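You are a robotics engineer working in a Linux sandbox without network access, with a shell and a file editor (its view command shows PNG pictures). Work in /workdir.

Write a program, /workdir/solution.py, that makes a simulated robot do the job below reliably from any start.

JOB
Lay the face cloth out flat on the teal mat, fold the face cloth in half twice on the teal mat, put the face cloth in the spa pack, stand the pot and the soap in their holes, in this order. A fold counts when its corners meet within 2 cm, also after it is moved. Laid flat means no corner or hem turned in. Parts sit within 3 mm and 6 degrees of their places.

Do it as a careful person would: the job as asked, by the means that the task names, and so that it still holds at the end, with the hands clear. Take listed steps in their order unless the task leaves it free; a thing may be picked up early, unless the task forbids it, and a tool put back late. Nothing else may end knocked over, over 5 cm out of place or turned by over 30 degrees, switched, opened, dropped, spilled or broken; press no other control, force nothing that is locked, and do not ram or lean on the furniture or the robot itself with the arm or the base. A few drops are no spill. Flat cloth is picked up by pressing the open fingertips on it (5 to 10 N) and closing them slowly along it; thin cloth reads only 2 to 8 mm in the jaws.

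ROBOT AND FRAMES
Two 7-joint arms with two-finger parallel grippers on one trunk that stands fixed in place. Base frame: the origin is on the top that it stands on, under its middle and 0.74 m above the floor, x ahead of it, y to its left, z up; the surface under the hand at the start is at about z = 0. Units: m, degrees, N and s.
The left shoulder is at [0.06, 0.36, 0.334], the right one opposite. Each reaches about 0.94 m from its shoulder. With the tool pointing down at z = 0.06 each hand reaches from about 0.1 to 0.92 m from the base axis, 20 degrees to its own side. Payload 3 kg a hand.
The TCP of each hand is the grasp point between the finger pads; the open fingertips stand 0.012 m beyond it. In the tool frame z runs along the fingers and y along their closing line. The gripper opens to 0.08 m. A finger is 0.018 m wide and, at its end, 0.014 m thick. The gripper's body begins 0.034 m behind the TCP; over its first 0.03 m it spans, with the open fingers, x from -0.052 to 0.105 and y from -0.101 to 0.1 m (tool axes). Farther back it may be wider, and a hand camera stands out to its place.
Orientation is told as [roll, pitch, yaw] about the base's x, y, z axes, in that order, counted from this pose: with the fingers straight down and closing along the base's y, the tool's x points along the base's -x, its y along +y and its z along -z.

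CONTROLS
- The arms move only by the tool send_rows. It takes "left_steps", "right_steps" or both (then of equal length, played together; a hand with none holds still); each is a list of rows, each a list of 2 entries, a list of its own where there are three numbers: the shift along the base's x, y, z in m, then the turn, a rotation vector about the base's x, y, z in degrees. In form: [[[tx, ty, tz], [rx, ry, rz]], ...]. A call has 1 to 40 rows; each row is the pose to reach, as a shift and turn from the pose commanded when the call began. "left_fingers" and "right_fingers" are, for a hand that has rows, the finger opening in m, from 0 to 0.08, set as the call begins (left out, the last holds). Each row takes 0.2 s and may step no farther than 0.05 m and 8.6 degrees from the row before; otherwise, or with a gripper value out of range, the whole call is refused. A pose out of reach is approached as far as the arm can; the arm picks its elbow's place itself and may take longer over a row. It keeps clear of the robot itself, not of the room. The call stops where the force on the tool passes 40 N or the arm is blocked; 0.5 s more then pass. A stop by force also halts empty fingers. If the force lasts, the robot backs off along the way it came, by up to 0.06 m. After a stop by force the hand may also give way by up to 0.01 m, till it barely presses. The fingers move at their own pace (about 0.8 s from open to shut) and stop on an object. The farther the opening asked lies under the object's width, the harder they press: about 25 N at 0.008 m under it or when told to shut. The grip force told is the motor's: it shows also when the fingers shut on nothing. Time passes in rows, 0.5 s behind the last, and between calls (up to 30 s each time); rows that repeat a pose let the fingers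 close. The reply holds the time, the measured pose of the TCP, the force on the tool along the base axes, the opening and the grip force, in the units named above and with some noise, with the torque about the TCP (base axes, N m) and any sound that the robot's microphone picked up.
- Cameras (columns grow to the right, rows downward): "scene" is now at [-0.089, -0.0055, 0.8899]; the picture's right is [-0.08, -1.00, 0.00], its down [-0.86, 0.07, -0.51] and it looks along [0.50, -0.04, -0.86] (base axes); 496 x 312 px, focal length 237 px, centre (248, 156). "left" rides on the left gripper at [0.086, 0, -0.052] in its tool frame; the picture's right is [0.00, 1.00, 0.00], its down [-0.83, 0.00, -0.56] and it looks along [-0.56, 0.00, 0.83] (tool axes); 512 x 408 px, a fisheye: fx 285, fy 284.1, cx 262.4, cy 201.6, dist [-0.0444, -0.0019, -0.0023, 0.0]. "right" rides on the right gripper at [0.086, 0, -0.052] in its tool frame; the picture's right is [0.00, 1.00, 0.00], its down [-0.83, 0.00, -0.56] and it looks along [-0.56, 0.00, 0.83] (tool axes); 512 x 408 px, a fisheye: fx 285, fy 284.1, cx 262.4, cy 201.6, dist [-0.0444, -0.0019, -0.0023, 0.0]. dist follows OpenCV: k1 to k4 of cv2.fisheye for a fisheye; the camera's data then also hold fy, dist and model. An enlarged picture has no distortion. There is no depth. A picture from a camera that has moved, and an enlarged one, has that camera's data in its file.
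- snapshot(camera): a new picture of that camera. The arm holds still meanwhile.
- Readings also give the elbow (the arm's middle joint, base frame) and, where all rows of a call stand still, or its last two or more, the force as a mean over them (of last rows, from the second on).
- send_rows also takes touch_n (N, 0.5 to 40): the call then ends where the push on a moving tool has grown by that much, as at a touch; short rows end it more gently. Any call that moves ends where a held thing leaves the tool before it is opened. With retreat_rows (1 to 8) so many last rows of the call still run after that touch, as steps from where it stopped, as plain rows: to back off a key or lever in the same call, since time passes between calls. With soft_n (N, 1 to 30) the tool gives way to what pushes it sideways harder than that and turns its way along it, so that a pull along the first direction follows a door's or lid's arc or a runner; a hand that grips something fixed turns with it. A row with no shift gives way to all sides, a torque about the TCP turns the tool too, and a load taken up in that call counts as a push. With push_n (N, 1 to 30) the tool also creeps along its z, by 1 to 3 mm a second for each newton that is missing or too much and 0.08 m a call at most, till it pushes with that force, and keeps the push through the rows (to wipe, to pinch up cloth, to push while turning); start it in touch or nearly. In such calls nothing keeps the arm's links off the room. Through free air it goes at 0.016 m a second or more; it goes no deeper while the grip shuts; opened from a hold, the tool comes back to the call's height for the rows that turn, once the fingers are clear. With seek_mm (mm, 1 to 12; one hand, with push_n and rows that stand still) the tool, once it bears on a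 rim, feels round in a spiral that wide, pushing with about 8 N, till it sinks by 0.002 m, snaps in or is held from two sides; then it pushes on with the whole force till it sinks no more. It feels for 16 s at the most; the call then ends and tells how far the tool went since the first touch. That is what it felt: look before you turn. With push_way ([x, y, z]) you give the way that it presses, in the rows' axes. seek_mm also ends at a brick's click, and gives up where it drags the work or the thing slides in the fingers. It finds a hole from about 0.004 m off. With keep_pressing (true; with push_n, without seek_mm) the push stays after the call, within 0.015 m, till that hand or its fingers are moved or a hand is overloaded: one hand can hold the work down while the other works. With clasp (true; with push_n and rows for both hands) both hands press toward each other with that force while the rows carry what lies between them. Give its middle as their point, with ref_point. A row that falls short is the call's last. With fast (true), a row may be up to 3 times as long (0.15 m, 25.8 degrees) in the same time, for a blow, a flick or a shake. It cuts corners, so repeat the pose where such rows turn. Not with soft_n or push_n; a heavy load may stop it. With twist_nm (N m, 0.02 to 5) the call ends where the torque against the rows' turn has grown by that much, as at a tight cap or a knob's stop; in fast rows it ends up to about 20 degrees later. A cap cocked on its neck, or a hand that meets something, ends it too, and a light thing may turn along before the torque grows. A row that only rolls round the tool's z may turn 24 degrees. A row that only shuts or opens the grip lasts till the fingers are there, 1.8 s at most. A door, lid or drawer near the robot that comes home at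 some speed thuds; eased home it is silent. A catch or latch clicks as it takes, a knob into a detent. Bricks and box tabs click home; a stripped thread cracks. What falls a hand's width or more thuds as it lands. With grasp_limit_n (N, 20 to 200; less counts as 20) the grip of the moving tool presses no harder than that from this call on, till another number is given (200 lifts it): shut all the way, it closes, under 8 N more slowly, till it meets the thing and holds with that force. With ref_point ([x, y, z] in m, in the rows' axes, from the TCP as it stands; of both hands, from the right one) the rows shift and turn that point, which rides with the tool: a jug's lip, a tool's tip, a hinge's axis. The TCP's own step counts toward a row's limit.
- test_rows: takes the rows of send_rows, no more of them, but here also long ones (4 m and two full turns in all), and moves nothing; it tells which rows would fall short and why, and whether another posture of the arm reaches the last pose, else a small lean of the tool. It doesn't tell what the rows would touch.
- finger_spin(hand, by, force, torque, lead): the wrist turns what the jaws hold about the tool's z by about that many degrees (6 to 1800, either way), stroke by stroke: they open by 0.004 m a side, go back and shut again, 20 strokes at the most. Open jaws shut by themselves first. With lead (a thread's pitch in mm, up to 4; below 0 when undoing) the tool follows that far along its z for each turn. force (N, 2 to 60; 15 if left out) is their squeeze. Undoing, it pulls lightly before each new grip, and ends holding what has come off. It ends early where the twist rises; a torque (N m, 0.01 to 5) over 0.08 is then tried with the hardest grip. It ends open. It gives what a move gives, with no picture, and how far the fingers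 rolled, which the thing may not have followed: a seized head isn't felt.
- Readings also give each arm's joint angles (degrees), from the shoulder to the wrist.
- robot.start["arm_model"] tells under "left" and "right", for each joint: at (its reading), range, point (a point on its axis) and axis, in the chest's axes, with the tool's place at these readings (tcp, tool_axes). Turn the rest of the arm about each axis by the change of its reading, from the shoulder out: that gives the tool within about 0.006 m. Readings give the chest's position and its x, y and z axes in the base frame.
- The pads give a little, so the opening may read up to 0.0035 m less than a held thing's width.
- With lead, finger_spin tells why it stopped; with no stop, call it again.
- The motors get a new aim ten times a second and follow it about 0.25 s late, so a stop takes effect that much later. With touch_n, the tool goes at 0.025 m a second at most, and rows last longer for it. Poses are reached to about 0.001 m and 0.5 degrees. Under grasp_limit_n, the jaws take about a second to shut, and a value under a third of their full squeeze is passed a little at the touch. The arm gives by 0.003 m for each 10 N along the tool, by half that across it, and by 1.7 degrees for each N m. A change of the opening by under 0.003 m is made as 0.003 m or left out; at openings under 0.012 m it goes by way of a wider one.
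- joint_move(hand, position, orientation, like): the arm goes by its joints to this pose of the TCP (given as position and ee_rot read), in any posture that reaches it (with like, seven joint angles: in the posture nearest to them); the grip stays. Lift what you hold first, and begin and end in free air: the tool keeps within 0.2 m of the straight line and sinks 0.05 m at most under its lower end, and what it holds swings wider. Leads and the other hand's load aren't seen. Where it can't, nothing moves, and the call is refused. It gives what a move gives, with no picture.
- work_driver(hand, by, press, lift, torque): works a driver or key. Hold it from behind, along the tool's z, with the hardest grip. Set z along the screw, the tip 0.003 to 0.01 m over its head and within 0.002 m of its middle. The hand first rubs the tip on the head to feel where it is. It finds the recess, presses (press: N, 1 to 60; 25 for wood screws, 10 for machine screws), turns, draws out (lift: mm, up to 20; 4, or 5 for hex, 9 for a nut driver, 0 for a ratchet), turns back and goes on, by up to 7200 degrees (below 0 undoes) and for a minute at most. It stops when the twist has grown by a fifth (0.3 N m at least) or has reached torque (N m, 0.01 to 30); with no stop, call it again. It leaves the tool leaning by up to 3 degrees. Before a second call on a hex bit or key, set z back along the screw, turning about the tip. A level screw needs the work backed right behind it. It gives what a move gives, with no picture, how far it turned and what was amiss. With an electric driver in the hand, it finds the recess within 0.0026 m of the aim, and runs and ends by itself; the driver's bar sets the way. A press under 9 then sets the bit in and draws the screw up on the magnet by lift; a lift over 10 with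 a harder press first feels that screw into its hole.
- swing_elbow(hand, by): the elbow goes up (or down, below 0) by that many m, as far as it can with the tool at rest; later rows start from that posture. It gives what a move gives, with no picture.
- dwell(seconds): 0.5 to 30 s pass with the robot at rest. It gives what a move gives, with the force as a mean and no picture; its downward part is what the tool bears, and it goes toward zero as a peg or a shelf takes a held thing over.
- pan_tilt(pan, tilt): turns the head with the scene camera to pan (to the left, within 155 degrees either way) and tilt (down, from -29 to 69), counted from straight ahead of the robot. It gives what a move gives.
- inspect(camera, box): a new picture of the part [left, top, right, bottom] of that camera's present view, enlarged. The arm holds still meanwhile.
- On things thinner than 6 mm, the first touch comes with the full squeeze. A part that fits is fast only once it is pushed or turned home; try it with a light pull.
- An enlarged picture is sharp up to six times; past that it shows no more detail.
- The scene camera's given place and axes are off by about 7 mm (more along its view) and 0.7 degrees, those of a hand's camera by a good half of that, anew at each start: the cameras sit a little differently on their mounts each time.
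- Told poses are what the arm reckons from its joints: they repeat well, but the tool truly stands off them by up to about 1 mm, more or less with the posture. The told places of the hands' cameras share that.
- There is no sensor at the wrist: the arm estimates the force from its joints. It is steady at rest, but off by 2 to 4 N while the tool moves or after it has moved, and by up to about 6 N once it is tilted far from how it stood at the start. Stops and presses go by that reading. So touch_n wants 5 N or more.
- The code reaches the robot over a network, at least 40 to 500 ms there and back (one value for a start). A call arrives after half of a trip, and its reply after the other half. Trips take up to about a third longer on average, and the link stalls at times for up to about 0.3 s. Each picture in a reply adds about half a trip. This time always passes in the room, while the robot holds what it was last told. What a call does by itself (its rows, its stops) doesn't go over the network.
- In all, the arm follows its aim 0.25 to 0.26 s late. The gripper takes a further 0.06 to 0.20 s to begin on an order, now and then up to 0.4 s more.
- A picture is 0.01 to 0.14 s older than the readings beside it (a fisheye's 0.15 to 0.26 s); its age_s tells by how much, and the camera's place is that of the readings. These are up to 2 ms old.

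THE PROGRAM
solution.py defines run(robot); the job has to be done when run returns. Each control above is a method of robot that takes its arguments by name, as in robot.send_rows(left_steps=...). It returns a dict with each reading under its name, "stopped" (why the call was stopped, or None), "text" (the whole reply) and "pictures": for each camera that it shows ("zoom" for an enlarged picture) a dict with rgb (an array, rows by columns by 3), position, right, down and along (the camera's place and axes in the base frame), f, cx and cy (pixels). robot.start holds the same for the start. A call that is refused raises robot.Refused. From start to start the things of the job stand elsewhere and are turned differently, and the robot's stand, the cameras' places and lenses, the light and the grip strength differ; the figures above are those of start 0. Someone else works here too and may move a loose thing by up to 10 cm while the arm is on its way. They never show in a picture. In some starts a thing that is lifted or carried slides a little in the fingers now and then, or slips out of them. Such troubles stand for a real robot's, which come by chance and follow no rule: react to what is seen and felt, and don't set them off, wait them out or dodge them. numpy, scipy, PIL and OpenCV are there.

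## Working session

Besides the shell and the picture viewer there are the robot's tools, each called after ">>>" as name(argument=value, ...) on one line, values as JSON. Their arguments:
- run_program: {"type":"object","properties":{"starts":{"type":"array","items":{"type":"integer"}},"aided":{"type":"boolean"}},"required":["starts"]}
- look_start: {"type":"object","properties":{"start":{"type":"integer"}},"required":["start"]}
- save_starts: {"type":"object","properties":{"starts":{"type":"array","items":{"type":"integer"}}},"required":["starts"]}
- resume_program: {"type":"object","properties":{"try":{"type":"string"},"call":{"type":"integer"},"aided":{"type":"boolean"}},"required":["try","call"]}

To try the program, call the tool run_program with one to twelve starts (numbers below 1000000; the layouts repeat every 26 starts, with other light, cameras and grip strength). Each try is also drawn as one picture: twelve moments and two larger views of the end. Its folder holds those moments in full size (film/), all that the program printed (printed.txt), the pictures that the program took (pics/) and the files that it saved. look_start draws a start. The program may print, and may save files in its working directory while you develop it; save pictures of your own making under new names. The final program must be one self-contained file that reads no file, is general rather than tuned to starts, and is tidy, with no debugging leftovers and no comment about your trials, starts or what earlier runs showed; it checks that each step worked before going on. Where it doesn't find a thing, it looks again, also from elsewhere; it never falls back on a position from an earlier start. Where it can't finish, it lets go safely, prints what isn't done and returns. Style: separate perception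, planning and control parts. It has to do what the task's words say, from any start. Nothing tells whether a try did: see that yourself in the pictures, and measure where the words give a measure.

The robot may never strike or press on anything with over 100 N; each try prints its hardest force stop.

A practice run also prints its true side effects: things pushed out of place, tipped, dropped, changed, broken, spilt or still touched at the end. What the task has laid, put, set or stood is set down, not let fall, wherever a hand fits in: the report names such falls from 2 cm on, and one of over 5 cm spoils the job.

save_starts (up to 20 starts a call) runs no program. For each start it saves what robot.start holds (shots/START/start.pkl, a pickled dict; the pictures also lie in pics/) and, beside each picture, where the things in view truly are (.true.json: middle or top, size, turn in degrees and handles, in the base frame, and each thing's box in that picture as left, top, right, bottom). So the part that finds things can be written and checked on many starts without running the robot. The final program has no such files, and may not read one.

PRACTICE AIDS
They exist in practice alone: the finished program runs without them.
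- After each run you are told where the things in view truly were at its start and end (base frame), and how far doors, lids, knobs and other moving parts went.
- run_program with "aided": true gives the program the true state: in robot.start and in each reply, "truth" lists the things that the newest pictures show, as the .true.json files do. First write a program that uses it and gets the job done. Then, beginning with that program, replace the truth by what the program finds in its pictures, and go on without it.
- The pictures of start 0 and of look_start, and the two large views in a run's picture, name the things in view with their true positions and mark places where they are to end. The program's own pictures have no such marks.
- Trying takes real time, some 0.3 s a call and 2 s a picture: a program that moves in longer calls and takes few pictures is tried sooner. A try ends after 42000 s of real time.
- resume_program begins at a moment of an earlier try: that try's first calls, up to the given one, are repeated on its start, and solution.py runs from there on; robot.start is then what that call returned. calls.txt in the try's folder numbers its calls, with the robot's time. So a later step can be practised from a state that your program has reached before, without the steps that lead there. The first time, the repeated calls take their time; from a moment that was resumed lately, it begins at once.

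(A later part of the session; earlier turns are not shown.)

```bash
cd /workdir; cat src/parts/a_head.py src/parts/d_plan.py
```

```text
"""Lay the face cloth flat, fold it twice, put it in the spa pack, then stand the pot and the soap in it."""
import itertools
from contextlib import suppress
from dataclasses import dataclass, field, replace
from functools import cached_property

import cv2
import numpy as np
from scipy.ndimage import gaussian_filter1d, map_coordinates, maximum_filter1d
from scipy.optimize import least_squares
from scipy.spatial.transform import Rotation

# Sizes of the things, in metres. The first of two lengths runs along the thing's heading.
MAT = 0.39
CLOTH = 0.30
LAYER = 0.006
TRAY, TRAY_RIM = (0.19, 0.21), 0.04
PACK, PACK_RIM = (0.286, 0.212), 0.035
BAY = (-0.038, 0.0)
INSERT_TOP, HOLE_FLOOR = 0.022, 0.008
LID = 0.009

HANDS = ('left', 'right')
SHOULDER = {'left': np.array([0.06, 0.36]), 'right': np.array([0.06, -0.36])}
WORKSPACE = ((0.12, 0.74), (-0.62, 0.72))


class Setback(Exception):
    """A step did not come off."""


# ======================================================================================
# Plane geometry
# ======================================================================================

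def unit(degrees):
    return np.array([np.cos(np.radians(degrees)), np.sin(np.radians(degrees))])


def heading(vector):
    return float(np.degrees(np.arctan2(vector[1], vector[0])))


def length(vector):
    return float(np.linalg.norm(vector))


def direction(vector):
    return np.asarray(vector, float) / max(length(vector), 1e-9)


def left_of(vector):
    return np.array([-vector[1], vector[0]])


def nearest_turn(angle, target, period=360):
    """The angle, changed by whole periods to lie nearest to the target."""
    return target + (angle - target + period / 2) % period - period / 2


def raised(points, z):
    points = np.asarray(points, float)
    return np.concatenate([points, np.broadcast_to(z, points.shape[:-1])[..., None]], -1)


@dataclass(frozen=True)
class Frame:
    """Where a thing stands, how it is turned, and the height of its foot."""
    centre: np.ndarray
    yaw: float = 0.0
    z: float = 0.0

    @property
    def axes(self):
        return np.array([unit(self.yaw), unit(self.yaw + 90)])

    def world(self, local):
        return self.centre + np.asarray(local, float) @ self.axes

    def local(self, world):
        return (np.asarray(world, float) - self.centre) @ self.axes.T

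    def covers(self, point, size):
        return bool((np.abs(self.local(point)) < np.asarray(size) / 2).all())


def clearance(point, obstacles):
    return float(np.linalg.norm(obstacles - point, axis=1).min())


def box_corners(size):
    return np.array([(1, 1), (-1, 1), (-1, -1), (1, -1)]) * np.asarray(size) / 2


def box_outline(size, at=(0, 0), margin=0.003, step=0.003):
    """Points along the sides of a rectangle, and their outward normals."""
    points, normals = [], []
    corners = box_corners(size) + at
    for a, b in zip(corners, np.roll(corners, -1, 0)):
        along = np.arange(margin, length(b - a) - margin + 1e-9, step)
        points += [a + direction(b - a) * s for s in along]
        normals += [-left_of(direction(b - a))] * len(along)
    return np.array(points), np.array(normals)


def round_outline(diameter, at=(0, 0)):
    normals = np.array([unit(angle) for angle in range(0, 360, 6)])
    return normals * diameter / 2 + at, normals


def enclosing_box(points):
    """The smallest rectangle round the points, as a frame along its longer side, and its size."""
    centre, size, angle = cv2.minAreaRect(np.asarray(points, np.float32) * 1000)
    if size[0] < size[1]:
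        size, angle = size[::-1], angle + 90
    return Frame(np.array(centre) / 1000, angle), np.array(size) / 1000


@dataclass(frozen=True)
class Part:
    """A thing that is to stand in a hole of the pack. The jaw line, from the pack's heading, has room there."""
    name: str
    colour: str
    size: tuple
    height: float
    hole: tuple
    hole_size: tuple
    jaw_line: float

    @property
    def is_round(self):
        return self.size[0] == self.size[1]

    def outline(self):
        return round_outline(self.size[0]) if self.is_round else box_outline(self.size, step=0.002)

    def hole_outline(self):
        if self.is_round:
            return round_outline(self.hole_size[0], self.hole)
        return box_outline(self.hole_size, self.hole, step=0.002)


POT = Part('pot', 'blue', (0.035, 0.035), 0.032, (0.1033, -0.0516), (0.039, 0.039), 90)
SOAP = Part('soap', 'yellow', (0.033, 0.085), 0.027, (0.1033, 0.036), (0.037, 0.089), 0)



# ======================================================================================
# Planning. A pose is (x, y, z, yaw, pitch, roll); a waypoint maps hands to poses; a path lists waypoints.
# ======================================================================================

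SAFE_HEIGHT = 0.10
FINGERTIP = 0.012
GRIP_HEIGHT = 0.0275
CARRY_HEIGHT = 0.046
X, Y = np.eye(2)


def pose(xy, z, yaw, pitch=0.0):
    return np.array([*xy, z, yaw, pitch, 0.0])


PARKED = {'left': pose((0.44, 0.62), 0.29, 0), 'right': pose((0.56, -0.48), 0.29, 20)}


def solo(hand, *poses):
    return [{hand: each} for each in poses]


def at_height(waypoint, z):
    return {hand: np.array([*each[:2], z, *each[3:]]) for hand, each in waypoint.items()}


def at_least(waypoint, z):
    return {hand: np.array([*each[:2], max(each[2], z), *each[3:]]) for hand, each in waypoint.items()}


def natural_yaw(hand, xy, yaw, period=360):
    """The yaw, changed by whole periods to lie nearest to the middle of the wrist's range at that place."""
    return nearest_turn(yaw, heading(xy - SHOULDER[hand]) + (-45 if hand == 'left' else 45), period)


def abreast(middle, gap, z, line=90.0):
    """Both hands side by side on a line, closing across it, with their cameras outward."""
    half = unit(line) * gap / 2
    return {'left': pose(middle + half, z, line - 180), 'right': pose(middle - half, z, line)}


def overhead(point, z, yaw, pitch=25):
    """The pose that puts the hand's camera above the point."""
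    return pose(point + unit(yaw) * (unit(pitch) @ (0.086, -0.052)), z, yaw, pitch)


def interpolate(path, step, turn):
    """The path's waypoints after the first, filled in so that no hand steps or turns by more than that."""
    dense = []
    for a, b in zip(path, path[1:]):
        count = max(max(length((b[h] - a[h])[:3]) / step, np.abs(b[h] - a[h])[3:].sum() / turn) for h in a)
        count = int(np.ceil(count - 0.01))
        dense += [{h: a[h] + (b[h] - a[h]) * (i + 1) / count for h in a} for i in range(count)]
    return dense or path[-1:]


def orientation(each):
    return Rotation.from_euler('xyz', each[:2:-1], degrees=True)


def as_rows(waypoints, start):
    """The waypoints as the robot takes them: shifts and turns from the start."""
    return {f'{hand}_steps': [[(way[hand] - first)[:3].tolist(),
                               (orientation(way[hand]) * orientation(first).inv()).as_rotvec(degrees=True).tolist()]
                              for way in waypoints] for hand, first in start.items()}


# ---- the tray ----

def clearing_shift(tray, site):
    """A push, nearly square to the tray's left wall, that leaves the cloth room round the site."""
    way = unit(np.clip(-73, tray.yaw - 198, tray.yaw - 162))
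    rim = tray.world(box_outline(TRAY)[0]) - site + X * 0.02
    pushes = np.arange(0, 0.2, 0.002)
    return way * next((push for push in pushes if (np.abs(rim + way * push) > (0.21, 0.192)).any(1).all()), 0.2)


def shove_path(tray, shift):
    """Open fingers, flat against the tray's left wall from outside or from inside, move it by the shift."""
    out = tray.axes[0] * -np.sign(shift @ tray.axes[0])
    touch, shift = tray.world((TRAY[0] / 2 - 0.002, 0)) + out * 0.011, shift - out * 0.004
    return solo('left', *[pose(xy, 0.028, tray.yaw - 180)
                          for xy in (touch + out * 0.018, touch, touch + shift, touch + shift + out * 0.015)])


def tray_grip(tray, outline, side):
    """The spot on the cloth's corner in the tray's left near (side 1) or left far (side -1) angle."""
    points = np.minimum(tray.local(outline.points) * (1, side), np.array(TRAY) / 2)
    corner = points[np.argmax(points.sum(1))]
    return tray.world(np.minimum(corner - (0.022, 0.018), (0.046, 0.083)) * (1, side))


def aside_of(grip, other):
    """Where the left hand takes its corner, to make room for the right hand at the other one."""
    way = left_of(direction(other - SHOULDER['right']))
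    return grip + way * max(0.06, 0.19 - (grip - SHOULDER['right']) @ way)


# ---- laying the cloth out ----

@dataclass
class Hold:
    """Two spots at which to take the cloth, near the ends of what is taken for a hem."""
    left: np.ndarray
    right: np.ndarray
    inward: np.ndarray
    is_hem: bool

    @property
    def waypoint(self):
        span = self.left - self.right
        return abreast((self.left + self.right) / 2, length(span), 0, nearest_turn(heading(span), 90))

    @property
    def laying_way(self):
        """1 if the held hem is to end at the mat's far side, -1 at its near side."""
        return np.sign(self.inward @ left_of(self.left - self.right))


def spot_on_cloth(outline, ideal, jaw_line, opening):
    """The spot nearest to the ideal one at which both fingertips stand on the cloth."""
    tips = Frame(np.zeros(2), heading(jaw_line)).world(box_corners((opening, 0.018)))
    for shift in sorted(Grid.around(np.zeros(2), 0.04, 0.002).xy.reshape(-1, 2), key=length):
        if all(outline.depth(ideal + shift + tip) > 0.001 for tip in tips):
            return ideal + shift
    return ideal


def holds(outline, opening, avoid, jitter):
    """Ways to take the cloth by two corners, those most like the ends of one hem first."""
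    rated = []
    for a, b in itertools.permutations(outline.corners, 2):
        span = b.point - a.point
        inward = left_of(direction(span))
        if not 0.19 < length(span) < 0.37 or (outline.box.centre - a.point) @ inward < 0:
            continue
        flaw = (abs(a.angle - 88) + abs(b.angle - 88)) / 25 + abs(length(span) - CLOTH) / 0.02
        flaw += min(outline.bulge(a, b) / 0.015, 3)
        cost = flaw + 2 * abs(direction(span)[0]) + jitter()
        cost += 1.5 * sum(length(corner.point - spot) < 0.06 for corner in (a, b) for spot in avoid)
        rated.append((cost, flaw, a.point, b.point, inward))
    for _, flaw, a, b, inward in sorted(rated, key=lambda entry: entry[0]):
        along, inset = direction(b - a) * 0.016, inward * (0.003 + opening / 2)
        spots = [spot_on_cloth(outline, ideal, inward, opening) for ideal in (a + along + inset, b - along + inset)]
        yield Hold(*sorted(spots, key=heading, reverse=True), inward, flaw < 2)


def lifting_path(hold, site):
    """Peel the cloth up by its held hem till it hangs at the side of the mat where the laying begins."""
    span, middle = hold.left - hold.right, (hold.left + hold.right) / 2
    line = nearest_turn(heading(span), 90)
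    return [abreast(middle, length(span), 0.06, line), abreast(middle + hold.inward * 0.15, length(span), 0.25, line),
            abreast(site - X * hold.laying_way * 0.2, length(span), 0.33)]


def laying_path(site, way, gap, inset, release):
    """Draw the hanging cloth over the mat, lowering it, so that it comes to lie round the site."""
    end = site + X * way * (CLOTH / 2 - inset - 0.012 - (release - 0.05) / 2)
    return [abreast(end - X * way * back, gap, z)
            for back, z in ((0.31, 0.33), (0.30, 0.29), (0.05, release + 0.013), (0, release))]


def loose_spots(outline, opening, jitter):
    """Spots at which one hand may take the cloth, far corners first."""
    middle = outline.box.centre
    for tip in sorted((corner.point for corner in outline.corners), key=lambda point: -point[0] - jitter()):
        inward = direction(middle - tip)
        yield spot_on_cloth(outline, tip + inward * (0.015 + opening / 2), inward, opening), inward
    for inward in (X, Y):
        yield spot_on_cloth(outline, middle, inward, opening), inward


def draping_path(hand, start, site):
    """Let the cloth hang from one hand and draw it out on the mat."""
    yaw = natural_yaw(hand, site, start[3], 180)
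    halfway = (start[:2] + site) / 2
    return solo(hand, pose(start[:2], max(start[2], 0.12), start[3]), pose(halfway, 0.42, yaw),
                *[pose(site + X * ahead, z, yaw) for ahead, z in ((0.15, 0.45), (0.15, 0.34), (-0.13, 0.05))])


# ---- folding and stowing it ----

def square_frame(corners):
    sides = np.roll(corners, -1, 0) - corners
    return Frame(corners.mean(0), np.mean([nearest_turn(heading(side), 0, 90) for side in sides]))


def first_fold(outline, corners, site, bias=0.001):
    """Lift the cloth by the middles of its side hems and lay it down double, the crease nearest."""
    frame = square_frame(corners)
    local = frame.local(corners)
    grips = []
    for side in (1, -1):
        middle = frame.world(local[local[:, 1] * side > 0].mean(0) + (bias, -side * 0.018))
        out = frame.axes[1] * side
        grips.append(middle - out * max(0.012 - outline.reach(middle, out), 0))
    grip = Hold(*grips, X, True).waypoint
    gap, crease = length(grips[0] - grips[1]), site - X * 0.06
    lift = [at_height(grip, 0.10), at_height(grip, 0.17), abreast(crease + X * 0.19, gap, 0.175)]
    return grip, lift, [abreast(crease + X * ahead, gap, z) for ahead, z in ((0.16, 0.15), (0.03, 0.041), (0, 0.026))]


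def second_fold(strip, opening, back=0.06, over=0.001, short=0.022):
    """Take both layers at the strip's left end and turn them over onto its right end."""
    lane = strip.extent(0, 1, 0.12) - back
    top_hem = strip.extent(1, 1, lane) - strip.ledge(1, 1, lane + np.linspace(-0.012, 0.012, 9))
    inset = over + opening / 2
    start = strip.frame.world((lane, top_hem - inset))
    end = strip.frame.world((lane + 0.006, -strip.extent(1, -1, lane) + inset + opening / 2 + short))
    arc = ((0, 0), (0.03, 0.04), (0.25, 0.09), (0.5, 0.11), (0.75, 0.095), (0.95, 0.06), (1, 0.045))
    grip, *path = solo('left', *[pose(start + (end - start) * share, z, strip.frame.yaw) for share, z in arc])
    return grip, path


def stowing(square, pack, opening, lane=0.012, over=0.006):
    """Take all layers at the open end, let them hang, and draw them down into the pack's bay."""
    inset = over + opening / 2
    frame, bay = square.frame, Frame(pack.world(BAY), nearest_turn(pack.yaw - 90, 0, 180))
    start = inset - square.extent(1, -1, lane)
    grip, *lift = solo('left', *[pose(frame.world((lane, start + ahead)), z, frame.yaw)
                                 for ahead, z in ((0, 0), (0, 0.06), (0.06, 0.14), (0.07, 0.22))])
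    end = inset - 0.054
    lay = solo('left', *[pose(bay.world((lane, y)), z, bay.yaw)
                         for y, z in ((0.08, 0.22), (0.08, 0.145), (0.06, 0.12), (end + 0.015, 0.06), (end, 0.05))])
    return grip, lift + lay[:2], lay[2:]


# ---- the pot and the soap ----

def seating_yaw(pack, part):
    return natural_yaw('left', pack.world(part.hole), pack.yaw + part.jaw_line - 90, 180)


def grasping_yaws(hand, part, frame, obstacles, opening, liked):
    """The two yaws at which the fingers fit best round the part, the one that points outward first."""
    def merit(yaw):
        tips = frame.centre + np.outer((1, -1), unit(yaw + 90)) * (opening / 2 + 0.007)
        return min(*(clearance(tip, obstacles) for tip in tips), 0.024) - abs(yaw - liked) * 1e-5

    yaw = max(liked + np.arange(-90, 90, 10), key=merit) if part.is_round else frame.yaw - 90
    yaw = nearest_turn(yaw, heading(frame.centre - SHOULDER[hand]), 180)
    return yaw, yaw + 180


def grasping_path(hand, frame, yaw):
    """The close look from above, the last look on the way down, and the grasp."""
    return solo(hand, overhead(frame.centre, frame.z + SAFE_HEIGHT, yaw), pose(frame.centre, frame.z + 0.06, yaw),
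                pose(frame.centre, frame.z + GRIP_HEIGHT, yaw))


def carrying_path(hand, places, first_yaw, yaw):
    yaws = [first_yaw] + [yaw] * (len(places) - 1)
    return solo(hand, *[pose(xy, CARRY_HEIGHT + GRIP_HEIGHT, yaw) for xy, yaw in zip(places, yaws)])


def way_to_hole(pack, part, start):
    """Places on the way to the part's hole that keep it from passing over the cloth or the other hole."""
    side = np.sign(pack.local(start)[1]) * 0.165
    if pack.covers(start, PACK):
        detour = []
    elif side * part.hole[1] > 0:
        detour = [(part.hole[0], side)]
    else:
        detour = [(0.185, side), (0.185, part.hole[1])]
    return [start, *pack.world([*detour, part.hole])]
```

```bash
cd /workdir; cat src/parts/e_arms.py
```

```text
# ======================================================================================
# Control
# ======================================================================================

class Arms:
    """The robot, led by paths."""

    def __init__(self, robot):
        self.robot, self.state = robot, dict(robot.start)
        self.cameras = {name: Camera() for name in ('scene', *HANDS)}
        self.at_rest = True

    def call(self, control, **arguments):
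        try:
            reply = getattr(self.robot, control)(**arguments)
        except self.robot.Refused as refusal:
            raise Setback(f'{control} was refused: {refusal}') from refusal
        self.state.update(reply)
        return reply

    def pose(self, hand):
        position, (roll, pitch, yaw) = np.array(self.state[f'{hand}_position']), self.state[f'{hand}_ee_rot']
        return np.array([*position, natural_yaw(hand, position[:2], yaw), pitch, roll])

    def where(self, hands):
        return {hand: self.pose(hand) for hand in hands}

    def width(self, hand):
        return self.state[f'{hand}_width']

    def holds(self, hand):
        return self.width(hand) > 0.0018 and self.state[f'{hand}_grip_force'] > 4

    def look(self, camera):
        """A picture, taken once the arms have come to rest."""
        if not self.at_rest:
            self.call('dwell', seconds=0.5)
            self.at_rest = True
        picture = self.call('snapshot', camera=camera)['pictures'][camera]
        return View(picture, self.cameras[camera], orientation(self.pose(camera)) if camera in HANDS else None)

    def enlarge(self, hand, view, points):
        """A sharper picture of the part of the hand's present view that shows the points."""
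        pixels = np.clip(view.project(points), 0, np.array(view.rgb.shape[1::-1]) - 1).astype(int)
        box = [*pixels.min(0).tolist(), *pixels.max(0).tolist()]
        return View(self.call('inspect', camera=hand, box=box)['pictures']['zoom'], view.camera, view.wrist)

    def fill_in(self, path, step, turn):
        path = [{hand: np.array([*each[:3], natural_yaw(hand, each[:2], each[3]), *each[4:]])
                 for hand, each in waypoint.items()} for waypoint in path]
        return interpolate([self.where(path[0]), *path], step, turn)

    def can_follow(self, path):
        rows = as_rows(self.fill_in(path, 0.15, 40)[:40], self.where(path[0]))
        return 'fall short' not in self.call('test_rows', **rows)['text']

    def send(self, waypoints, opening=None, **options):
        """One call's worth of waypoints; tells whether the call ended early, at a touch that was asked for."""
        rows = as_rows(waypoints, self.where(waypoints[0]))
        fingers = {} if opening is None else {f'{hand}_fingers': float(opening) for hand in waypoints[0]}
        self.at_rest = False
        reason = self.call('send_rows', **rows, **fingers, **options)['stopped']
        if reason and ('left the tool' in reason or not {'touch_n', 'seek_mm'} & set(options)):
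            raise Setback(reason)
        return bool(reason)

    def move(self, path, step=0.04, opening=None, **options):
        """Follow the path; tells whether a touch ended the move."""
        waypoints = self.fill_in(path, step, 8)
        for first in range(0, len(waypoints), 40):
            batch = waypoints[first:first + 40]
            if self.send(batch, None if first else opening, **options):
                return True
            if any(length((self.pose(hand) - goal)[:3]) > 0.012 for hand, goal in batch[-1].items()):
                raise Setback('a pose is out of reach')
        return False

    def stay(self, hands, rows=1, opening=None, **options):
        return self.send([self.where(hands)] * rows, opening, **options)

    def route(self, goal):
        return [at_least(self.where(goal), SAFE_HEIGHT), at_least(goal, SAFE_HEIGHT), goal]

    def carry(self, path, step=0.04):
        """Follow the path with something in every hand that moves."""
        self.move(path, step)
        if not all(map(self.holds, path[0])):
            raise Setback('the fingers lost their hold')

    def unwind(self, hand):
        """Park the hand with the arm in a posture like its first one."""
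        with suppress(Setback):
            self.move([at_least(self.where([hand]), 0.2)])
        x, y, z, yaw, pitch, roll = PARKED[hand].tolist()
        self.at_rest = False
        self.call('joint_move', hand=hand, position=[x, y, z], orientation=[roll, pitch, yaw],
                  like=list(self.robot.start[f'{hand}_joint angles']))

    def travel(self, goal, opening=None):
        """Go there by way of a safe height; an arm that gets stuck sets out again from a better posture."""
        try:
            self.move(self.route(goal), 0.045, opening)
        except Setback:
            for hand in goal:
                self.unwind(hand)
            self.move(self.route(goal), 0.045, opening)

    def park(self, hands=HANDS):
        away = {hand: PARKED[hand] for hand in hands if length((self.pose(hand) - PARKED[hand])[:3]) > 0.02}
        if away:
            self.travel(away)

    def make_way_for(self, hands):
        self.park([hand for hand in HANDS if hand not in hands])

    def visit(self, hand, goal, opening=None):
        """One hand goes there, with the other one out of its way."""
        self.make_way_for([hand])
        self.travel({hand: goal}, opening)

    def feel_down(self, hands, floor):
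        """Go straight down till the hands touch something or reach the floor; tells whether they touched."""
        return self.move([at_height(self.where(hands), floor)], 0.01, touch_n=6)

    def rise(self, hands, by):
        self.move([{hand: each + (0, 0, by, 0, 0, 0) for hand, each in self.where(hands).items()}], 0.02)

    def gather(self, hands, push):
        """Press the open fingertips on the cloth below and close them along it."""
        self.feel_down(hands, FINGERTIP + 0.003)
        for _ in range(4):
            before = self.where(hands)
            self.stay(hands, 3, push_n=push)
            if all(before[hand][2] - self.pose(hand)[2] < 0.004 for hand in hands):
                break
        if any(self.pose(hand)[2] > FINGERTIP + 0.027 for hand in hands):
            raise Setback('something hard is under the fingers')
        self.stay(hands, 1, 0, push_n=push)
        stalled = [hand for hand in hands if self.state[f'{hand}_grip_force'] < 12]
        if stalled:
            self.rise(stalled, 0.002)
            self.stay(stalled, 2, 0)

    def pinch(self, grip, opening, push=8, least=0.0025, inward=None):
        """Pinch up that much cloth. Given a point to move towards, a hand that misses tries again, wider."""
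        self.travel(at_height(grip, 0.065), opening)
        hands = list(grip)
        for retries in range(0 if inward is None else 2, -1, -1):
            self.gather(hands, push)
            hands = [hand for hand in hands if self.width(hand) < least]
            if not hands:
                return
            self.stay(hands, 1, opening)
            self.rise(hands, 0.025)
            if retries:
                opening += 0.012
                self.move([{hand: each + (*direction(inward - each[:2]) * 0.011, 0, 0, 0, 0)
                            for hand, each in self.where(hands).items()}], opening=opening)
        self.stay(list(grip), 1, opening)
        raise Setback('the fingers caught too little of the cloth')


class Lookout:
    """Takes the cameras to where they can find and measure things."""

    def __init__(self, arms):
        self.arms = arms
        self.mat = None
        self.last_seen = {}

    def wide_views(self):
        """Views of the table from one place after another."""
        yield self.arms.look('scene')
        self.arms.park()
        yield self.arms.look('scene')
        for hand, places in (('left', ((0.42, 0.30), (0.52, 0.50), (0.50, 0.0))), ('right', ((0.42, -0.33),))):
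            for place in places:
                self.arms.visit(hand, overhead(np.array(place), 0.33, 0))
                yield self.arms.look(hand)

    def locate(self, name, spot, measure):
        """Measure the thing where it was last seen, else wherever a wide view spots it."""
        for guess in itertools.chain([self.last_seen.get(name)], map(spot, self.wide_views())):
            found = None if guess is None else measure(guess)
            if found is not None:
                self.last_seen[name] = found
                return found
        raise Setback(f'the {name} is nowhere to be seen')

    def above(self, point, z=0.25):
        hand = 'left' if point[1] > self.mat.centre[1] - 0.15 else 'right'
        self.arms.visit(hand, overhead(point, z, 0 if hand == 'left' else 90))
        return self.arms.look(hand)

    def both_above(self, point, yaw=90, pitch=0):
        self.arms.travel({hand: pose(point + Y * side * 0.145, 0.29, -side * yaw, pitch)
                          for hand, side in zip(HANDS, (1, -1))})
        return [self.arms.look(hand) for hand in HANDS]

    def survey(self):
        """Find the mat, and by its edges how the hands' cameras sit."""
        def measure(mat):
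            views = self.both_above(mat.centre + X * 0.06, 0, 15)
            views += self.both_above(mat.centre, 90) + self.both_above(mat.centre, 170)
            return calibrate(views, mat)

        self.mat = self.locate('mat', find_mat, measure)

    @staticmethod
    def home_in(guess, look, spot):
        """Look at the guess till what is spotted lies there; gives its frame, or None, and the last view."""
        for _ in range(3):
            view = look(guess.centre)
            found = spot(view, guess.centre)
            if found is None or length(found.centre - guess.centre) < 0.04:
                return found, view
            guess = found
        return None, view

    def pack(self):
        def measure(guess):
            pack, view = self.home_in(guess, self.above, lambda view, _: find_pack(view))
            return pack and fit_pack(view, pack)

        return self.locate('pack', find_pack, measure)

    def tray(self):
        """The tray's frame, and the cloth's outline if it lies in there. From afar, the cloth marks the tray."""
        cloth = None

        def spot(view):
            outline = find_cloth([view], TRAY_RIM / 2)
            return outline and outline.box

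        def measure(guess):
            nonlocal cloth
            tray, view = self.home_in(guess, self.above, find_tray)
            cloth = tray and cloth_in_tray(view, tray)
            return tray

        return self.locate('tray', spot, measure), cloth

    def cloth(self, near):
        """The cloth's outline, and the views that it comes from."""
        views = self.both_above(near)
        seen = find_cloth(views, LAYER)
        if seen is None or length(seen.box.centre - near) > 0.15:
            views = []
            for view in self.wide_views():
                seen = find_cloth([view], 3 * LAYER)
                if seen is not None:
                    views = [self.above(seen.box.centre, 0.3)]
                    break
        outline = views and find_cloth(views, LAYER - 0.001, Grid.around(seen.box.centre, 0.26, 0.001))
        if not outline:
            raise Setback('the cloth is nowhere to be seen')
        return outline, views

    def stack(self, near, yaw, layers):
        """The folded cloth, from straight above."""
        for _ in range(3):
            self.arms.visit('left', overhead(near + unit(yaw) * 0.02, 0.25, yaw))
            stack = Stack.seen([self.arms.look('left')], near, yaw, layers)
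            if stack is None:
                break
            if length(stack.frame.centre - near) < 0.04:
                return stack
            near = stack.frame.centre
        raise Setback('the folded cloth is not where it was left')

    def close_up(self, point, yaw):
        self.arms.visit('left', overhead(point, SAFE_HEIGHT, yaw))
        return self.arms.look('left')

    def hole(self, pack, part):
        """The pack's frame as it best tells the part's hole."""
        view = self.close_up(pack.world(part.hole), seating_yaw(pack, part))
        return fit_hole(view, pack, part) or pack

    def part(self, part):
        """Where the part stands, from two views that also tell the height of its foot."""
        def spot(view, _=None):
            return spot_part(view, part, part.height)

        def look(point, aside=-0.06):
            hand = 'left' if length(point - SHOULDER['left']) > 0.24 else 'right'
            yaw = heading(point - SHOULDER[hand])
            self.arms.visit(hand, overhead(point + unit(yaw + 90) * aside, 0.15, yaw))
            return self.arms.look(hand)

        def measure(guess):
            guess, view = self.home_in(guess, look, spot)
            if guess is None:
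                return None
            views = [view, look(guess.centre, 0.06)]
            starts = [spot_part(view, part, z + part.height) for z in (0, HOLE_FLOOR, INSERT_TOP)]
            fits = [fit_part(views, part, start or guess, lift=True) for start in starts]
            frame, share = max(fits, key=lambda fit: fit[1])
            return frame if share > 0.45 else None

        return self.locate(part.name, spot, measure)

    def held(self, hand, part):
        """Where the part sits in the hand, from the grasp point, along and across the jaws."""
        x, y, z, yaw = self.arms.pose(hand)[:4]
        jaws = Frame(np.array([x, y]), yaw)
        frame, share = fit_part([self.arms.look(hand)], part, Frame(jaws.centre, yaw + 90, z - GRIP_HEIGHT), True)
        return jaws.local(frame.centre) if share > 0.5 else None
```

```bash
cd /workdir; cat src/parts/f_job.py
```

```text
# ======================================================================================
# The job
# ======================================================================================

class ClothWork:
    """Takes the cloth from its tray to the pack."""
    ROUNDS = 4
    LAYS = 12

    def __init__(self, arms, lookout):
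        self.arms, self.lookout = arms, lookout
        self.chance = np.random.default_rng(0)
        self.site = self.tray = self.pack = None
        self.tray_moved = np.zeros(2)
        self.last_held = []

    def choose_site(self):
        """A place near the mat's middle that leaves the fingers room beside the pack."""
        (x, y), self.pack = self.lookout.mat.centre, self.lookout.pack()
        beside_pack = self.pack.world(box_corners(PACK))[:, 1].min() - 0.195
        self.site = np.array([x, np.clip(beside_pack, y - 0.02, y + 0.01)])

    def shove_tray(self, wanted, tolerance):
        """Move the tray till the shift that is still wanted is small; gives the cloth's outline if it is in there."""
        self.tray, cloth = self.lookout.tray()
        for _ in range(3):
            before, shift = self.tray, wanted()
            if length(shift) < tolerance:
                break
            path = shove_path(before, shift)
            self.arms.visit('left', at_height(path[0], 0.065)['left'], 0.08)
            if not self.arms.feel_down(['left'], path[0]['left'][2]):
                self.arms.move(path, 0.02)
                self.lookout.last_seen['tray'] = replace(before, centre=before.centre + shift)
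            self.tray, cloth = self.lookout.tray()
            self.tray_moved += self.tray.centre - before.centre
        return cloth

    def clear_tray(self):
        return self.shove_tray(lambda: clearing_shift(self.tray, self.site), 0.011)

    def restore_tray(self):
        if length(self.tray_moved) > 0.025:
            self.shove_tray(lambda: -self.tray_moved, 0.025)
        if length(self.tray_moved) > 0.045:
            raise Setback('the tray is not back in its place')

    def set_down(self):
        """Lay whatever the hands still hold of the cloth on the mat."""
        holding = [hand for hand in HANDS if self.arms.holds(hand)]
        if holding:
            hand, other = holding[0], HANDS[holding[0] == 'left']
            with suppress(Setback):
                self.arms.stay([other], 1, 0.05)
                self.arms.park([other])
            with suppress(Setback):
                self.drape(hand)

    def drape(self, hand):
        *lift, lay = draping_path(hand, self.arms.pose(hand), self.site)
        try:
            self.arms.carry(lift)
            self.arms.move([lay], 0.035)
        finally:
            self.let_go([hand])

    def let_go(self, hands, opening=0.05):
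        self.arms.stay(hands, 1, opening)
        self.last_held = [self.arms.pose(hand)[:2] for hand in hands]

    def stretch(self, widest):
        """Draw the hands apart till the cloth between them is taut; gives the gap to keep."""
        left, right = self.arms.where(HANDS).values()
        self.arms.move([abreast((left + right)[:2] / 2, widest, left[2])], 0.005, touch_n=6)
        return length((self.arms.pose('left') - self.arms.pose('right'))[:2]) - 0.004

    def lay(self, way, gap, inset, release):
        start, *path = laying_path(self.site, way, gap, inset, release)
        self.arms.carry([start])
        self.arms.move(path, 0.035)
        self.let_go(HANDS)

    def first_in_reach(self, paths):
        return next((path for path in paths if self.arms.can_follow(path)), None)

    def take_near_corner(self, near, far, opening):
        """The left hand takes the cloth's corner in the tray's near left angle, if it can reach it."""
        arms, tray = self.arms, self.tray
        arms.park(['right'])
        route = self.first_in_reach(arms.route({'left': pose(near, 0.02, tray.yaw + turn, pitch)})
                                    for turn, pitch in ((-90, 0), (90, 0), (-90, 20), (90, -15)))
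        if route is None:
            arms.park(['left'])
            return
        arms.travel(at_height(route[-1], 0.12), opening)
        outline = cloth_in_tray(arms.look('left'), tray)
        if outline is None or length(tray_grip(tray, outline, 1) - near) > 0.025:
            raise Setback('the cloth has moved')
        arms.pinch(route[-1], opening, inward=tray.centre)
        pulls = [[at_height(route[-1], 0.07), {'left': pose(aside_of(near, far), 0.10, tray.yaw - turn)}]
                 for turn in (110, 150, 190, 250)]
        arms.carry(self.first_in_reach(pulls) or pulls[0], 0.03)

    def take_far_corner(self, far, opening):
        arms, tray = self.arms, self.tray
        arms.travel({'right': pose(far - tray.axes[1] * 0.03, 0.16, tray.yaw + 90)}, opening)
        outline = cloth_in_tray(arms.look('right'), tray)
        if outline and length(tray_grip(tray, outline, -1) - far) < 0.04:
            far = tray_grip(tray, outline, -1)
        arms.pinch({'right': pose(far, 0, tray.yaw + 90)}, opening, inward=tray.centre)
        arms.carry([at_height(arms.where(['right']), 0.10)], 0.03)

    def lay_from_tray(self):
        """Take the two corners at the tray's left side, one after the other, and lay the cloth out."""
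        outline = self.clear_tray()
        if outline is None:
            raise Setback('the cloth is not in the tray')
        near, far = tray_grip(self.tray, outline, 1), tray_grip(self.tray, outline, -1)
        self.take_near_corner(near, far, 0.036)
        self.take_far_corner(far, 0.04)
        if not self.arms.holds('left'):
            self.set_down()
            return
        left, right = (each[:2] for each in self.arms.where(HANDS).values())
        middle, gap, line = (left + right) / 2, length(left - right), nearest_turn(heading(left - right), 150)
        self.arms.carry([abreast(middle + (0.03, 0.04), gap, 0.22, line - 15),
                         abreast(middle + (0.05, 0.08), gap, 0.34, max(90, line - 35)),
                         abreast(self.site - X * 0.14, gap, 0.34)])
        self.lay(1, self.stretch(0.29), 0.04, 0.065)

    def has_room(self, spot):
        walls = np.vstack([self.tray.world(box_outline(TRAY)[0]), self.pack.world(box_outline(PACK)[0])])
        return clearance(spot, walls) > 0.036

    def lay_again(self, outline, attempt):
        """Take the cloth by what looks like a hem and lay it anew; failing that, draw it out by one corner."""
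        arms, opening = self.arms, 0.036
        options = holds(outline, opening, self.last_held, lambda: self.chance.uniform(0, 0.3 * attempt))
        options = (hold for hold in options if self.has_room(hold.left) and self.has_room(hold.right))
        for hold in itertools.islice(options, 4 if outline.size[0] > 0.2 else 0):
            if arms.can_follow(arms.route(at_height(hold.waypoint, 0.02)) + lifting_path(hold, self.site)):
                self.last_held = [hold.left, hold.right]
                arms.pinch(hold.waypoint, opening, inward=outline.box.centre)
                hold = replace(hold, left=arms.pose('left')[:2], right=arms.pose('right')[:2])
                arms.carry(lifting_path(hold, self.site))
                gap = length(hold.left - hold.right) if hold.is_hem else self.stretch(0.31)
                self.lay(hold.laying_way, gap, 0.003 + opening / 2, 0.05)
                return
        self.draw_out(outline, opening)

    def draw_out(self, outline, opening):
        for spot, inward in loose_spots(outline, opening, lambda: self.chance.uniform(0, 0.15)):
            hand = 'left' if spot[1] > self.site[1] - 0.12 else 'right'
            grip = {hand: pose(spot, 0.02, natural_yaw(hand, spot, heading(inward) - 90, 180))}
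            if self.has_room(spot):
                self.arms.make_way_for([hand])
                if self.arms.can_follow(self.arms.route(grip)):
                    self.arms.pinch(grip, opening, inward=outline.box.centre)
                    self.drape(hand)
                    return
        raise Setback('the cloth lies out of reach')

    def lies_on_site(self, corners):
        frame = square_frame(corners)
        return abs(frame.yaw) < 20 and all(self.lookout.mat.covers(corner, (MAT, MAT)) for corner in corners)

    def flatten(self, outline):
        """Lay the cloth out till it is seen to lie flat on the mat; gives its outline and corners."""
        for attempt in itertools.count():
            corners = outline and flat_corners(outline, 0.004 * (attempt > 3))
            if corners is not None and self.lies_on_site(corners):
                return outline, corners
            if attempt == self.LAYS:
                raise Setback('the cloth does not lie flat')
            try:
                if outline is None or self.tray.covers(outline.box.centre, TRAY):
                    self.lay_from_tray()
                else:
                    self.lay_again(outline, attempt)
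            except Setback:
                self.set_down()
            outline = self.lookout.cloth(self.site)[0]

    def fold_once(self, outline, corners):
        grip, lift, lay = first_fold(outline, corners, self.site)
        self.arms.pinch(grip, 0.04)
        self.arms.carry(lift, 0.03)
        self.arms.move(lay, 0.025)
        self.let_go(HANDS)
        return self.see_strip()

    def see_strip(self):
        outline, views = self.lookout.cloth(self.site)
        return Stack.seen(views, outline.box.centre, 0, 2)

    def fold_twice(self, strip):
        grip, path = second_fold(strip, 0.052)
        self.arms.park(['right'])
        self.arms.pinch(grip, 0.052, 10, least=0.0077)
        self.arms.move(path, 0.02)
        self.let_go(['left'], 0.07)
        return self.lookout.stack(strip.frame.world((0, -0.075)), strip.frame.yaw, 4)

    def stow(self, square):
        self.pack = self.lookout.pack()
        square = self.lookout.stack(square.frame.centre, square.frame.yaw, 4)
        grip, carry, lay = stowing(square, self.pack, 0.08)
        self.arms.pinch(grip, 0.08, 12, least=0.0125)
        self.arms.carry(carry, 0.03)
        self.arms.move(lay, 0.025)
        self.let_go(['left'], 0.08)
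        self.pack = self.lookout.pack()
        return self.lookout.stack(self.pack.world(BAY), lay[-1]['left'][3], 5)

    def carry_out(self):
        """Flatten, fold, fold and stow; whatever comes out badly sends the cloth back to the first step."""
        for turn in range(self.ROUNDS):
            flat = self.flatten(self.lookout.cloth(self.site)[0] if turn else None)
            try:
                strip = self.fold_once(*flat)
                check_strip(strip)
                square = self.fold_twice(strip)
                check_square(square)
                stowed = self.stow(square)
                check_square(stowed)
                check_in_bay(stowed, self.pack)
                return
            except Setback as setback:
                trouble = setback
                self.set_down()
        raise trouble


class PartWork:
    """Stands the pot or the soap in its hole."""
    TRIES = 6

    def __init__(self, arms, lookout, part):
        self.arms, self.lookout, self.part = arms, lookout, part
        self.pack = None

    def obstacles(self):
        points = [self.pack.world(box_outline(PACK)[0])]
        if self.part is POT:
            with suppress(Setback):
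                points.append(self.lookout.part(SOAP).world(SOAP.outline()[0]))
        return np.vstack(points)

    def choose_grasp(self, frame, obstacles, opening):
        liked = seating_yaw(self.pack, self.part)
        for hand in HANDS:
            self.arms.make_way_for([hand])
            for yaw in grasping_yaws(hand, self.part, frame, obstacles, opening, liked):
                first, *rest = grasping_path(hand, frame, yaw)
                if self.arms.can_follow(self.arms.route(first) + rest):
                    return hand, yaw
        raise Setback(f'the {self.part.name} is out of reach')

    def pick(self, hand, frame, yaw, opening):
        """Grasp the part; gives how it is seen to sit in the fingers."""
        arms, part = self.arms, self.part
        arms.travel(grasping_path(hand, frame, yaw)[0])
        frame, share = fit_part([arms.look(hand)], part, frame)
        if not part.is_round:
            yaw = nearest_turn(frame.yaw - 90, yaw, 180)
        arms.move(grasping_path(hand, frame, yaw)[1:2], opening=opening)
        again, share_again = fit_part([arms.look(hand)], part, frame)
        if min(share, share_again) < 0.45 or length(again.centre - frame.centre) > 0.006:
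            raise Setback(f'the {part.name} has moved')
        arms.feel_down([hand], frame.z + GRIP_HEIGHT)
        if arms.pose(hand)[2] > frame.z + GRIP_HEIGHT + 0.005:
            raise Setback(f'the fingers do not fit round the {part.name}')
        arms.stay([hand], 3, 0, grasp_limit_n=20)
        if abs(arms.width(hand) - part.size[0]) > 0.004:
            self.let_go(hand)
            raise Setback(f'the fingers missed the {part.name}')
        return self.lookout.held(hand, part)

    def sink(self):
        """Lower the part till it bears on something; gives how far it then stands above the hole's floor."""
        seated = HOLE_FLOOR + GRIP_HEIGHT
        self.arms.feel_down(['left'], seated - 0.002)
        return self.arms.pose('left')[2] - seated

    def rub_in(self):
        """Press the part down and move it to and fro along the jaws, so that an end on the rim slips off."""
        here = self.arms.pose('left')
        self.arms.send(solo('left', *[here + (*unit(here[3]) * shift, 0, 0, 0, 0)
                                      for shift in (0, 0.002, 0.004, 0.002, -0.001, -0.004, -0.002, 0)]), push_n=6)

    def insert(self, grasped):
        arms, part = self.arms, self.part
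        here, yaw = arms.pose('left'), seating_yaw(self.pack, part)
        places = way_to_hole(self.pack, part, here[:2])
        arms.carry(carrying_path('left', places, here[3], yaw), 0.03)
        held = self.lookout.held('left', part)
        slide = 0.0 if held is None or grasped is None else held[0] - grasped[0]
        goal = places[-1] - unit(yaw) * slide * (abs(slide) > 0.0025)
        arms.move(solo('left', pose(goal, 0.06, yaw)), 0.01)
        proud = self.sink()
        if proud > 0.009:
            arms.stay(['left'], 3, push_n=8, seek_mm=5)
            proud = self.sink()
        if proud > 0.003:
            self.rub_in()
            proud = self.sink()
        if proud > 0.009:
            raise Setback(f'the {part.name} does not go into its hole')
        self.let_go('left')

    def let_go(self, hand):
        self.arms.stay([hand], 3, min(self.arms.width(hand) + 0.008, 0.08))
        self.arms.rise([hand], 0.04)
        self.lookout.last_seen[self.part.name] = Frame(self.arms.pose(hand)[:2])

    def set_on_mat(self, hand):
        """Set the held part down where the left hand takes it with ease."""
        here, handy = self.arms.pose(hand), self.lookout.mat.world((-0.08, 0.08))
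        places = [here[:2], handy]
        if self.pack.covers(here[:2], PACK):
            places[1:] = way_to_hole(self.pack, self.part, handy)[-2::-1]
        try:
            self.arms.carry(carrying_path(hand, places, here[3], heading(handy - SHOULDER[hand])), 0.03)
        finally:
            self.arms.feel_down([hand], GRIP_HEIGHT - 0.005)
            self.let_go(hand)

    def is_seated(self):
        """Whether the part is seen at its hole and its top is felt to be as low as it belongs."""
        arms, part, pack = self.arms, self.part, self.pack
        hole, yaw = pack.world(part.hole), seating_yaw(pack, part)
        frame, share = fit_part([self.lookout.close_up(hole, yaw)], part, Frame(hole, pack.yaw, HOLE_FLOOR))
        if share < 0.4 or length(frame.centre - hole) > 0.008:
            return False
        top = HOLE_FLOOR + part.height + FINGERTIP
        arms.move(solo('left', pose(hole, top + 0.025, yaw)), opening=0)
        touched = arms.feel_down(['left'], top - 0.004)
        felt = arms.pose('left')[2]
        arms.rise(['left'], 0.04)
        return touched and felt < top + 0.003

    def attempt(self):
        """One go at bringing the part home; tells whether it sits in its hole afterwards."""
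        part = self.part
        self.pack = self.lookout.pack()
        obstacles, frame = self.obstacles(), self.lookout.part(part)
        at_hole = length(frame.centre - self.pack.world(part.hole)) < 0.008
        if at_hole and self.is_seated():
            return True
        if not at_hole:
            self.pack = self.lookout.hole(self.pack, part)
        in_pack = self.pack.covers(frame.centre, PACK)
        frame = replace(frame, z=max(frame.z, HOLE_FLOOR) if in_pack else 0.0)
        opening = part.size[0] + (0.01 if in_pack else 0.018)
        hand, yaw = self.choose_grasp(frame, obstacles, opening)
        grasped = self.pick(hand, frame, yaw, opening)
        if hand == 'right' or at_hole:
            self.set_on_mat(hand)
            return False
        self.insert(grasped)
        return self.is_seated()

    def carry_out(self):
        trouble = Setback(f'the {self.part.name} does not sit in its hole')
        for _ in range(self.TRIES):
            try:
                if self.attempt():
                    return
            except Setback as setback:
                trouble = setback
                for hand in filter(self.arms.holds, HANDS):
                    with suppress(Setback):
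                        self.set_on_mat(hand)
        raise trouble


def run(robot):
    arms = Arms(robot)
    lookout = Lookout(arms)
    cloth = ClothWork(arms, lookout)
    steps = [('find the mat', lookout.survey),
             ('find the pack', cloth.choose_site),
             ('lay out, fold and stow the cloth', cloth.carry_out),
             ('stand the pot in its hole', PartWork(arms, lookout, POT).carry_out),
             ('stand the soap in its hole', PartWork(arms, lookout, SOAP).carry_out)]
    for index, (name, step) in enumerate(steps):
        try:
            step()
        except Setback as setback:
            print(f'Not done: {name} ({setback})')
            if index < 2:
                break
    for name, step in (('put the tray back', cloth.restore_tray), ('take the hands clear', arms.park)):
        try:
            step()
        except Setback as setback:
            print(f'Not done: {name} ({setback})')
```

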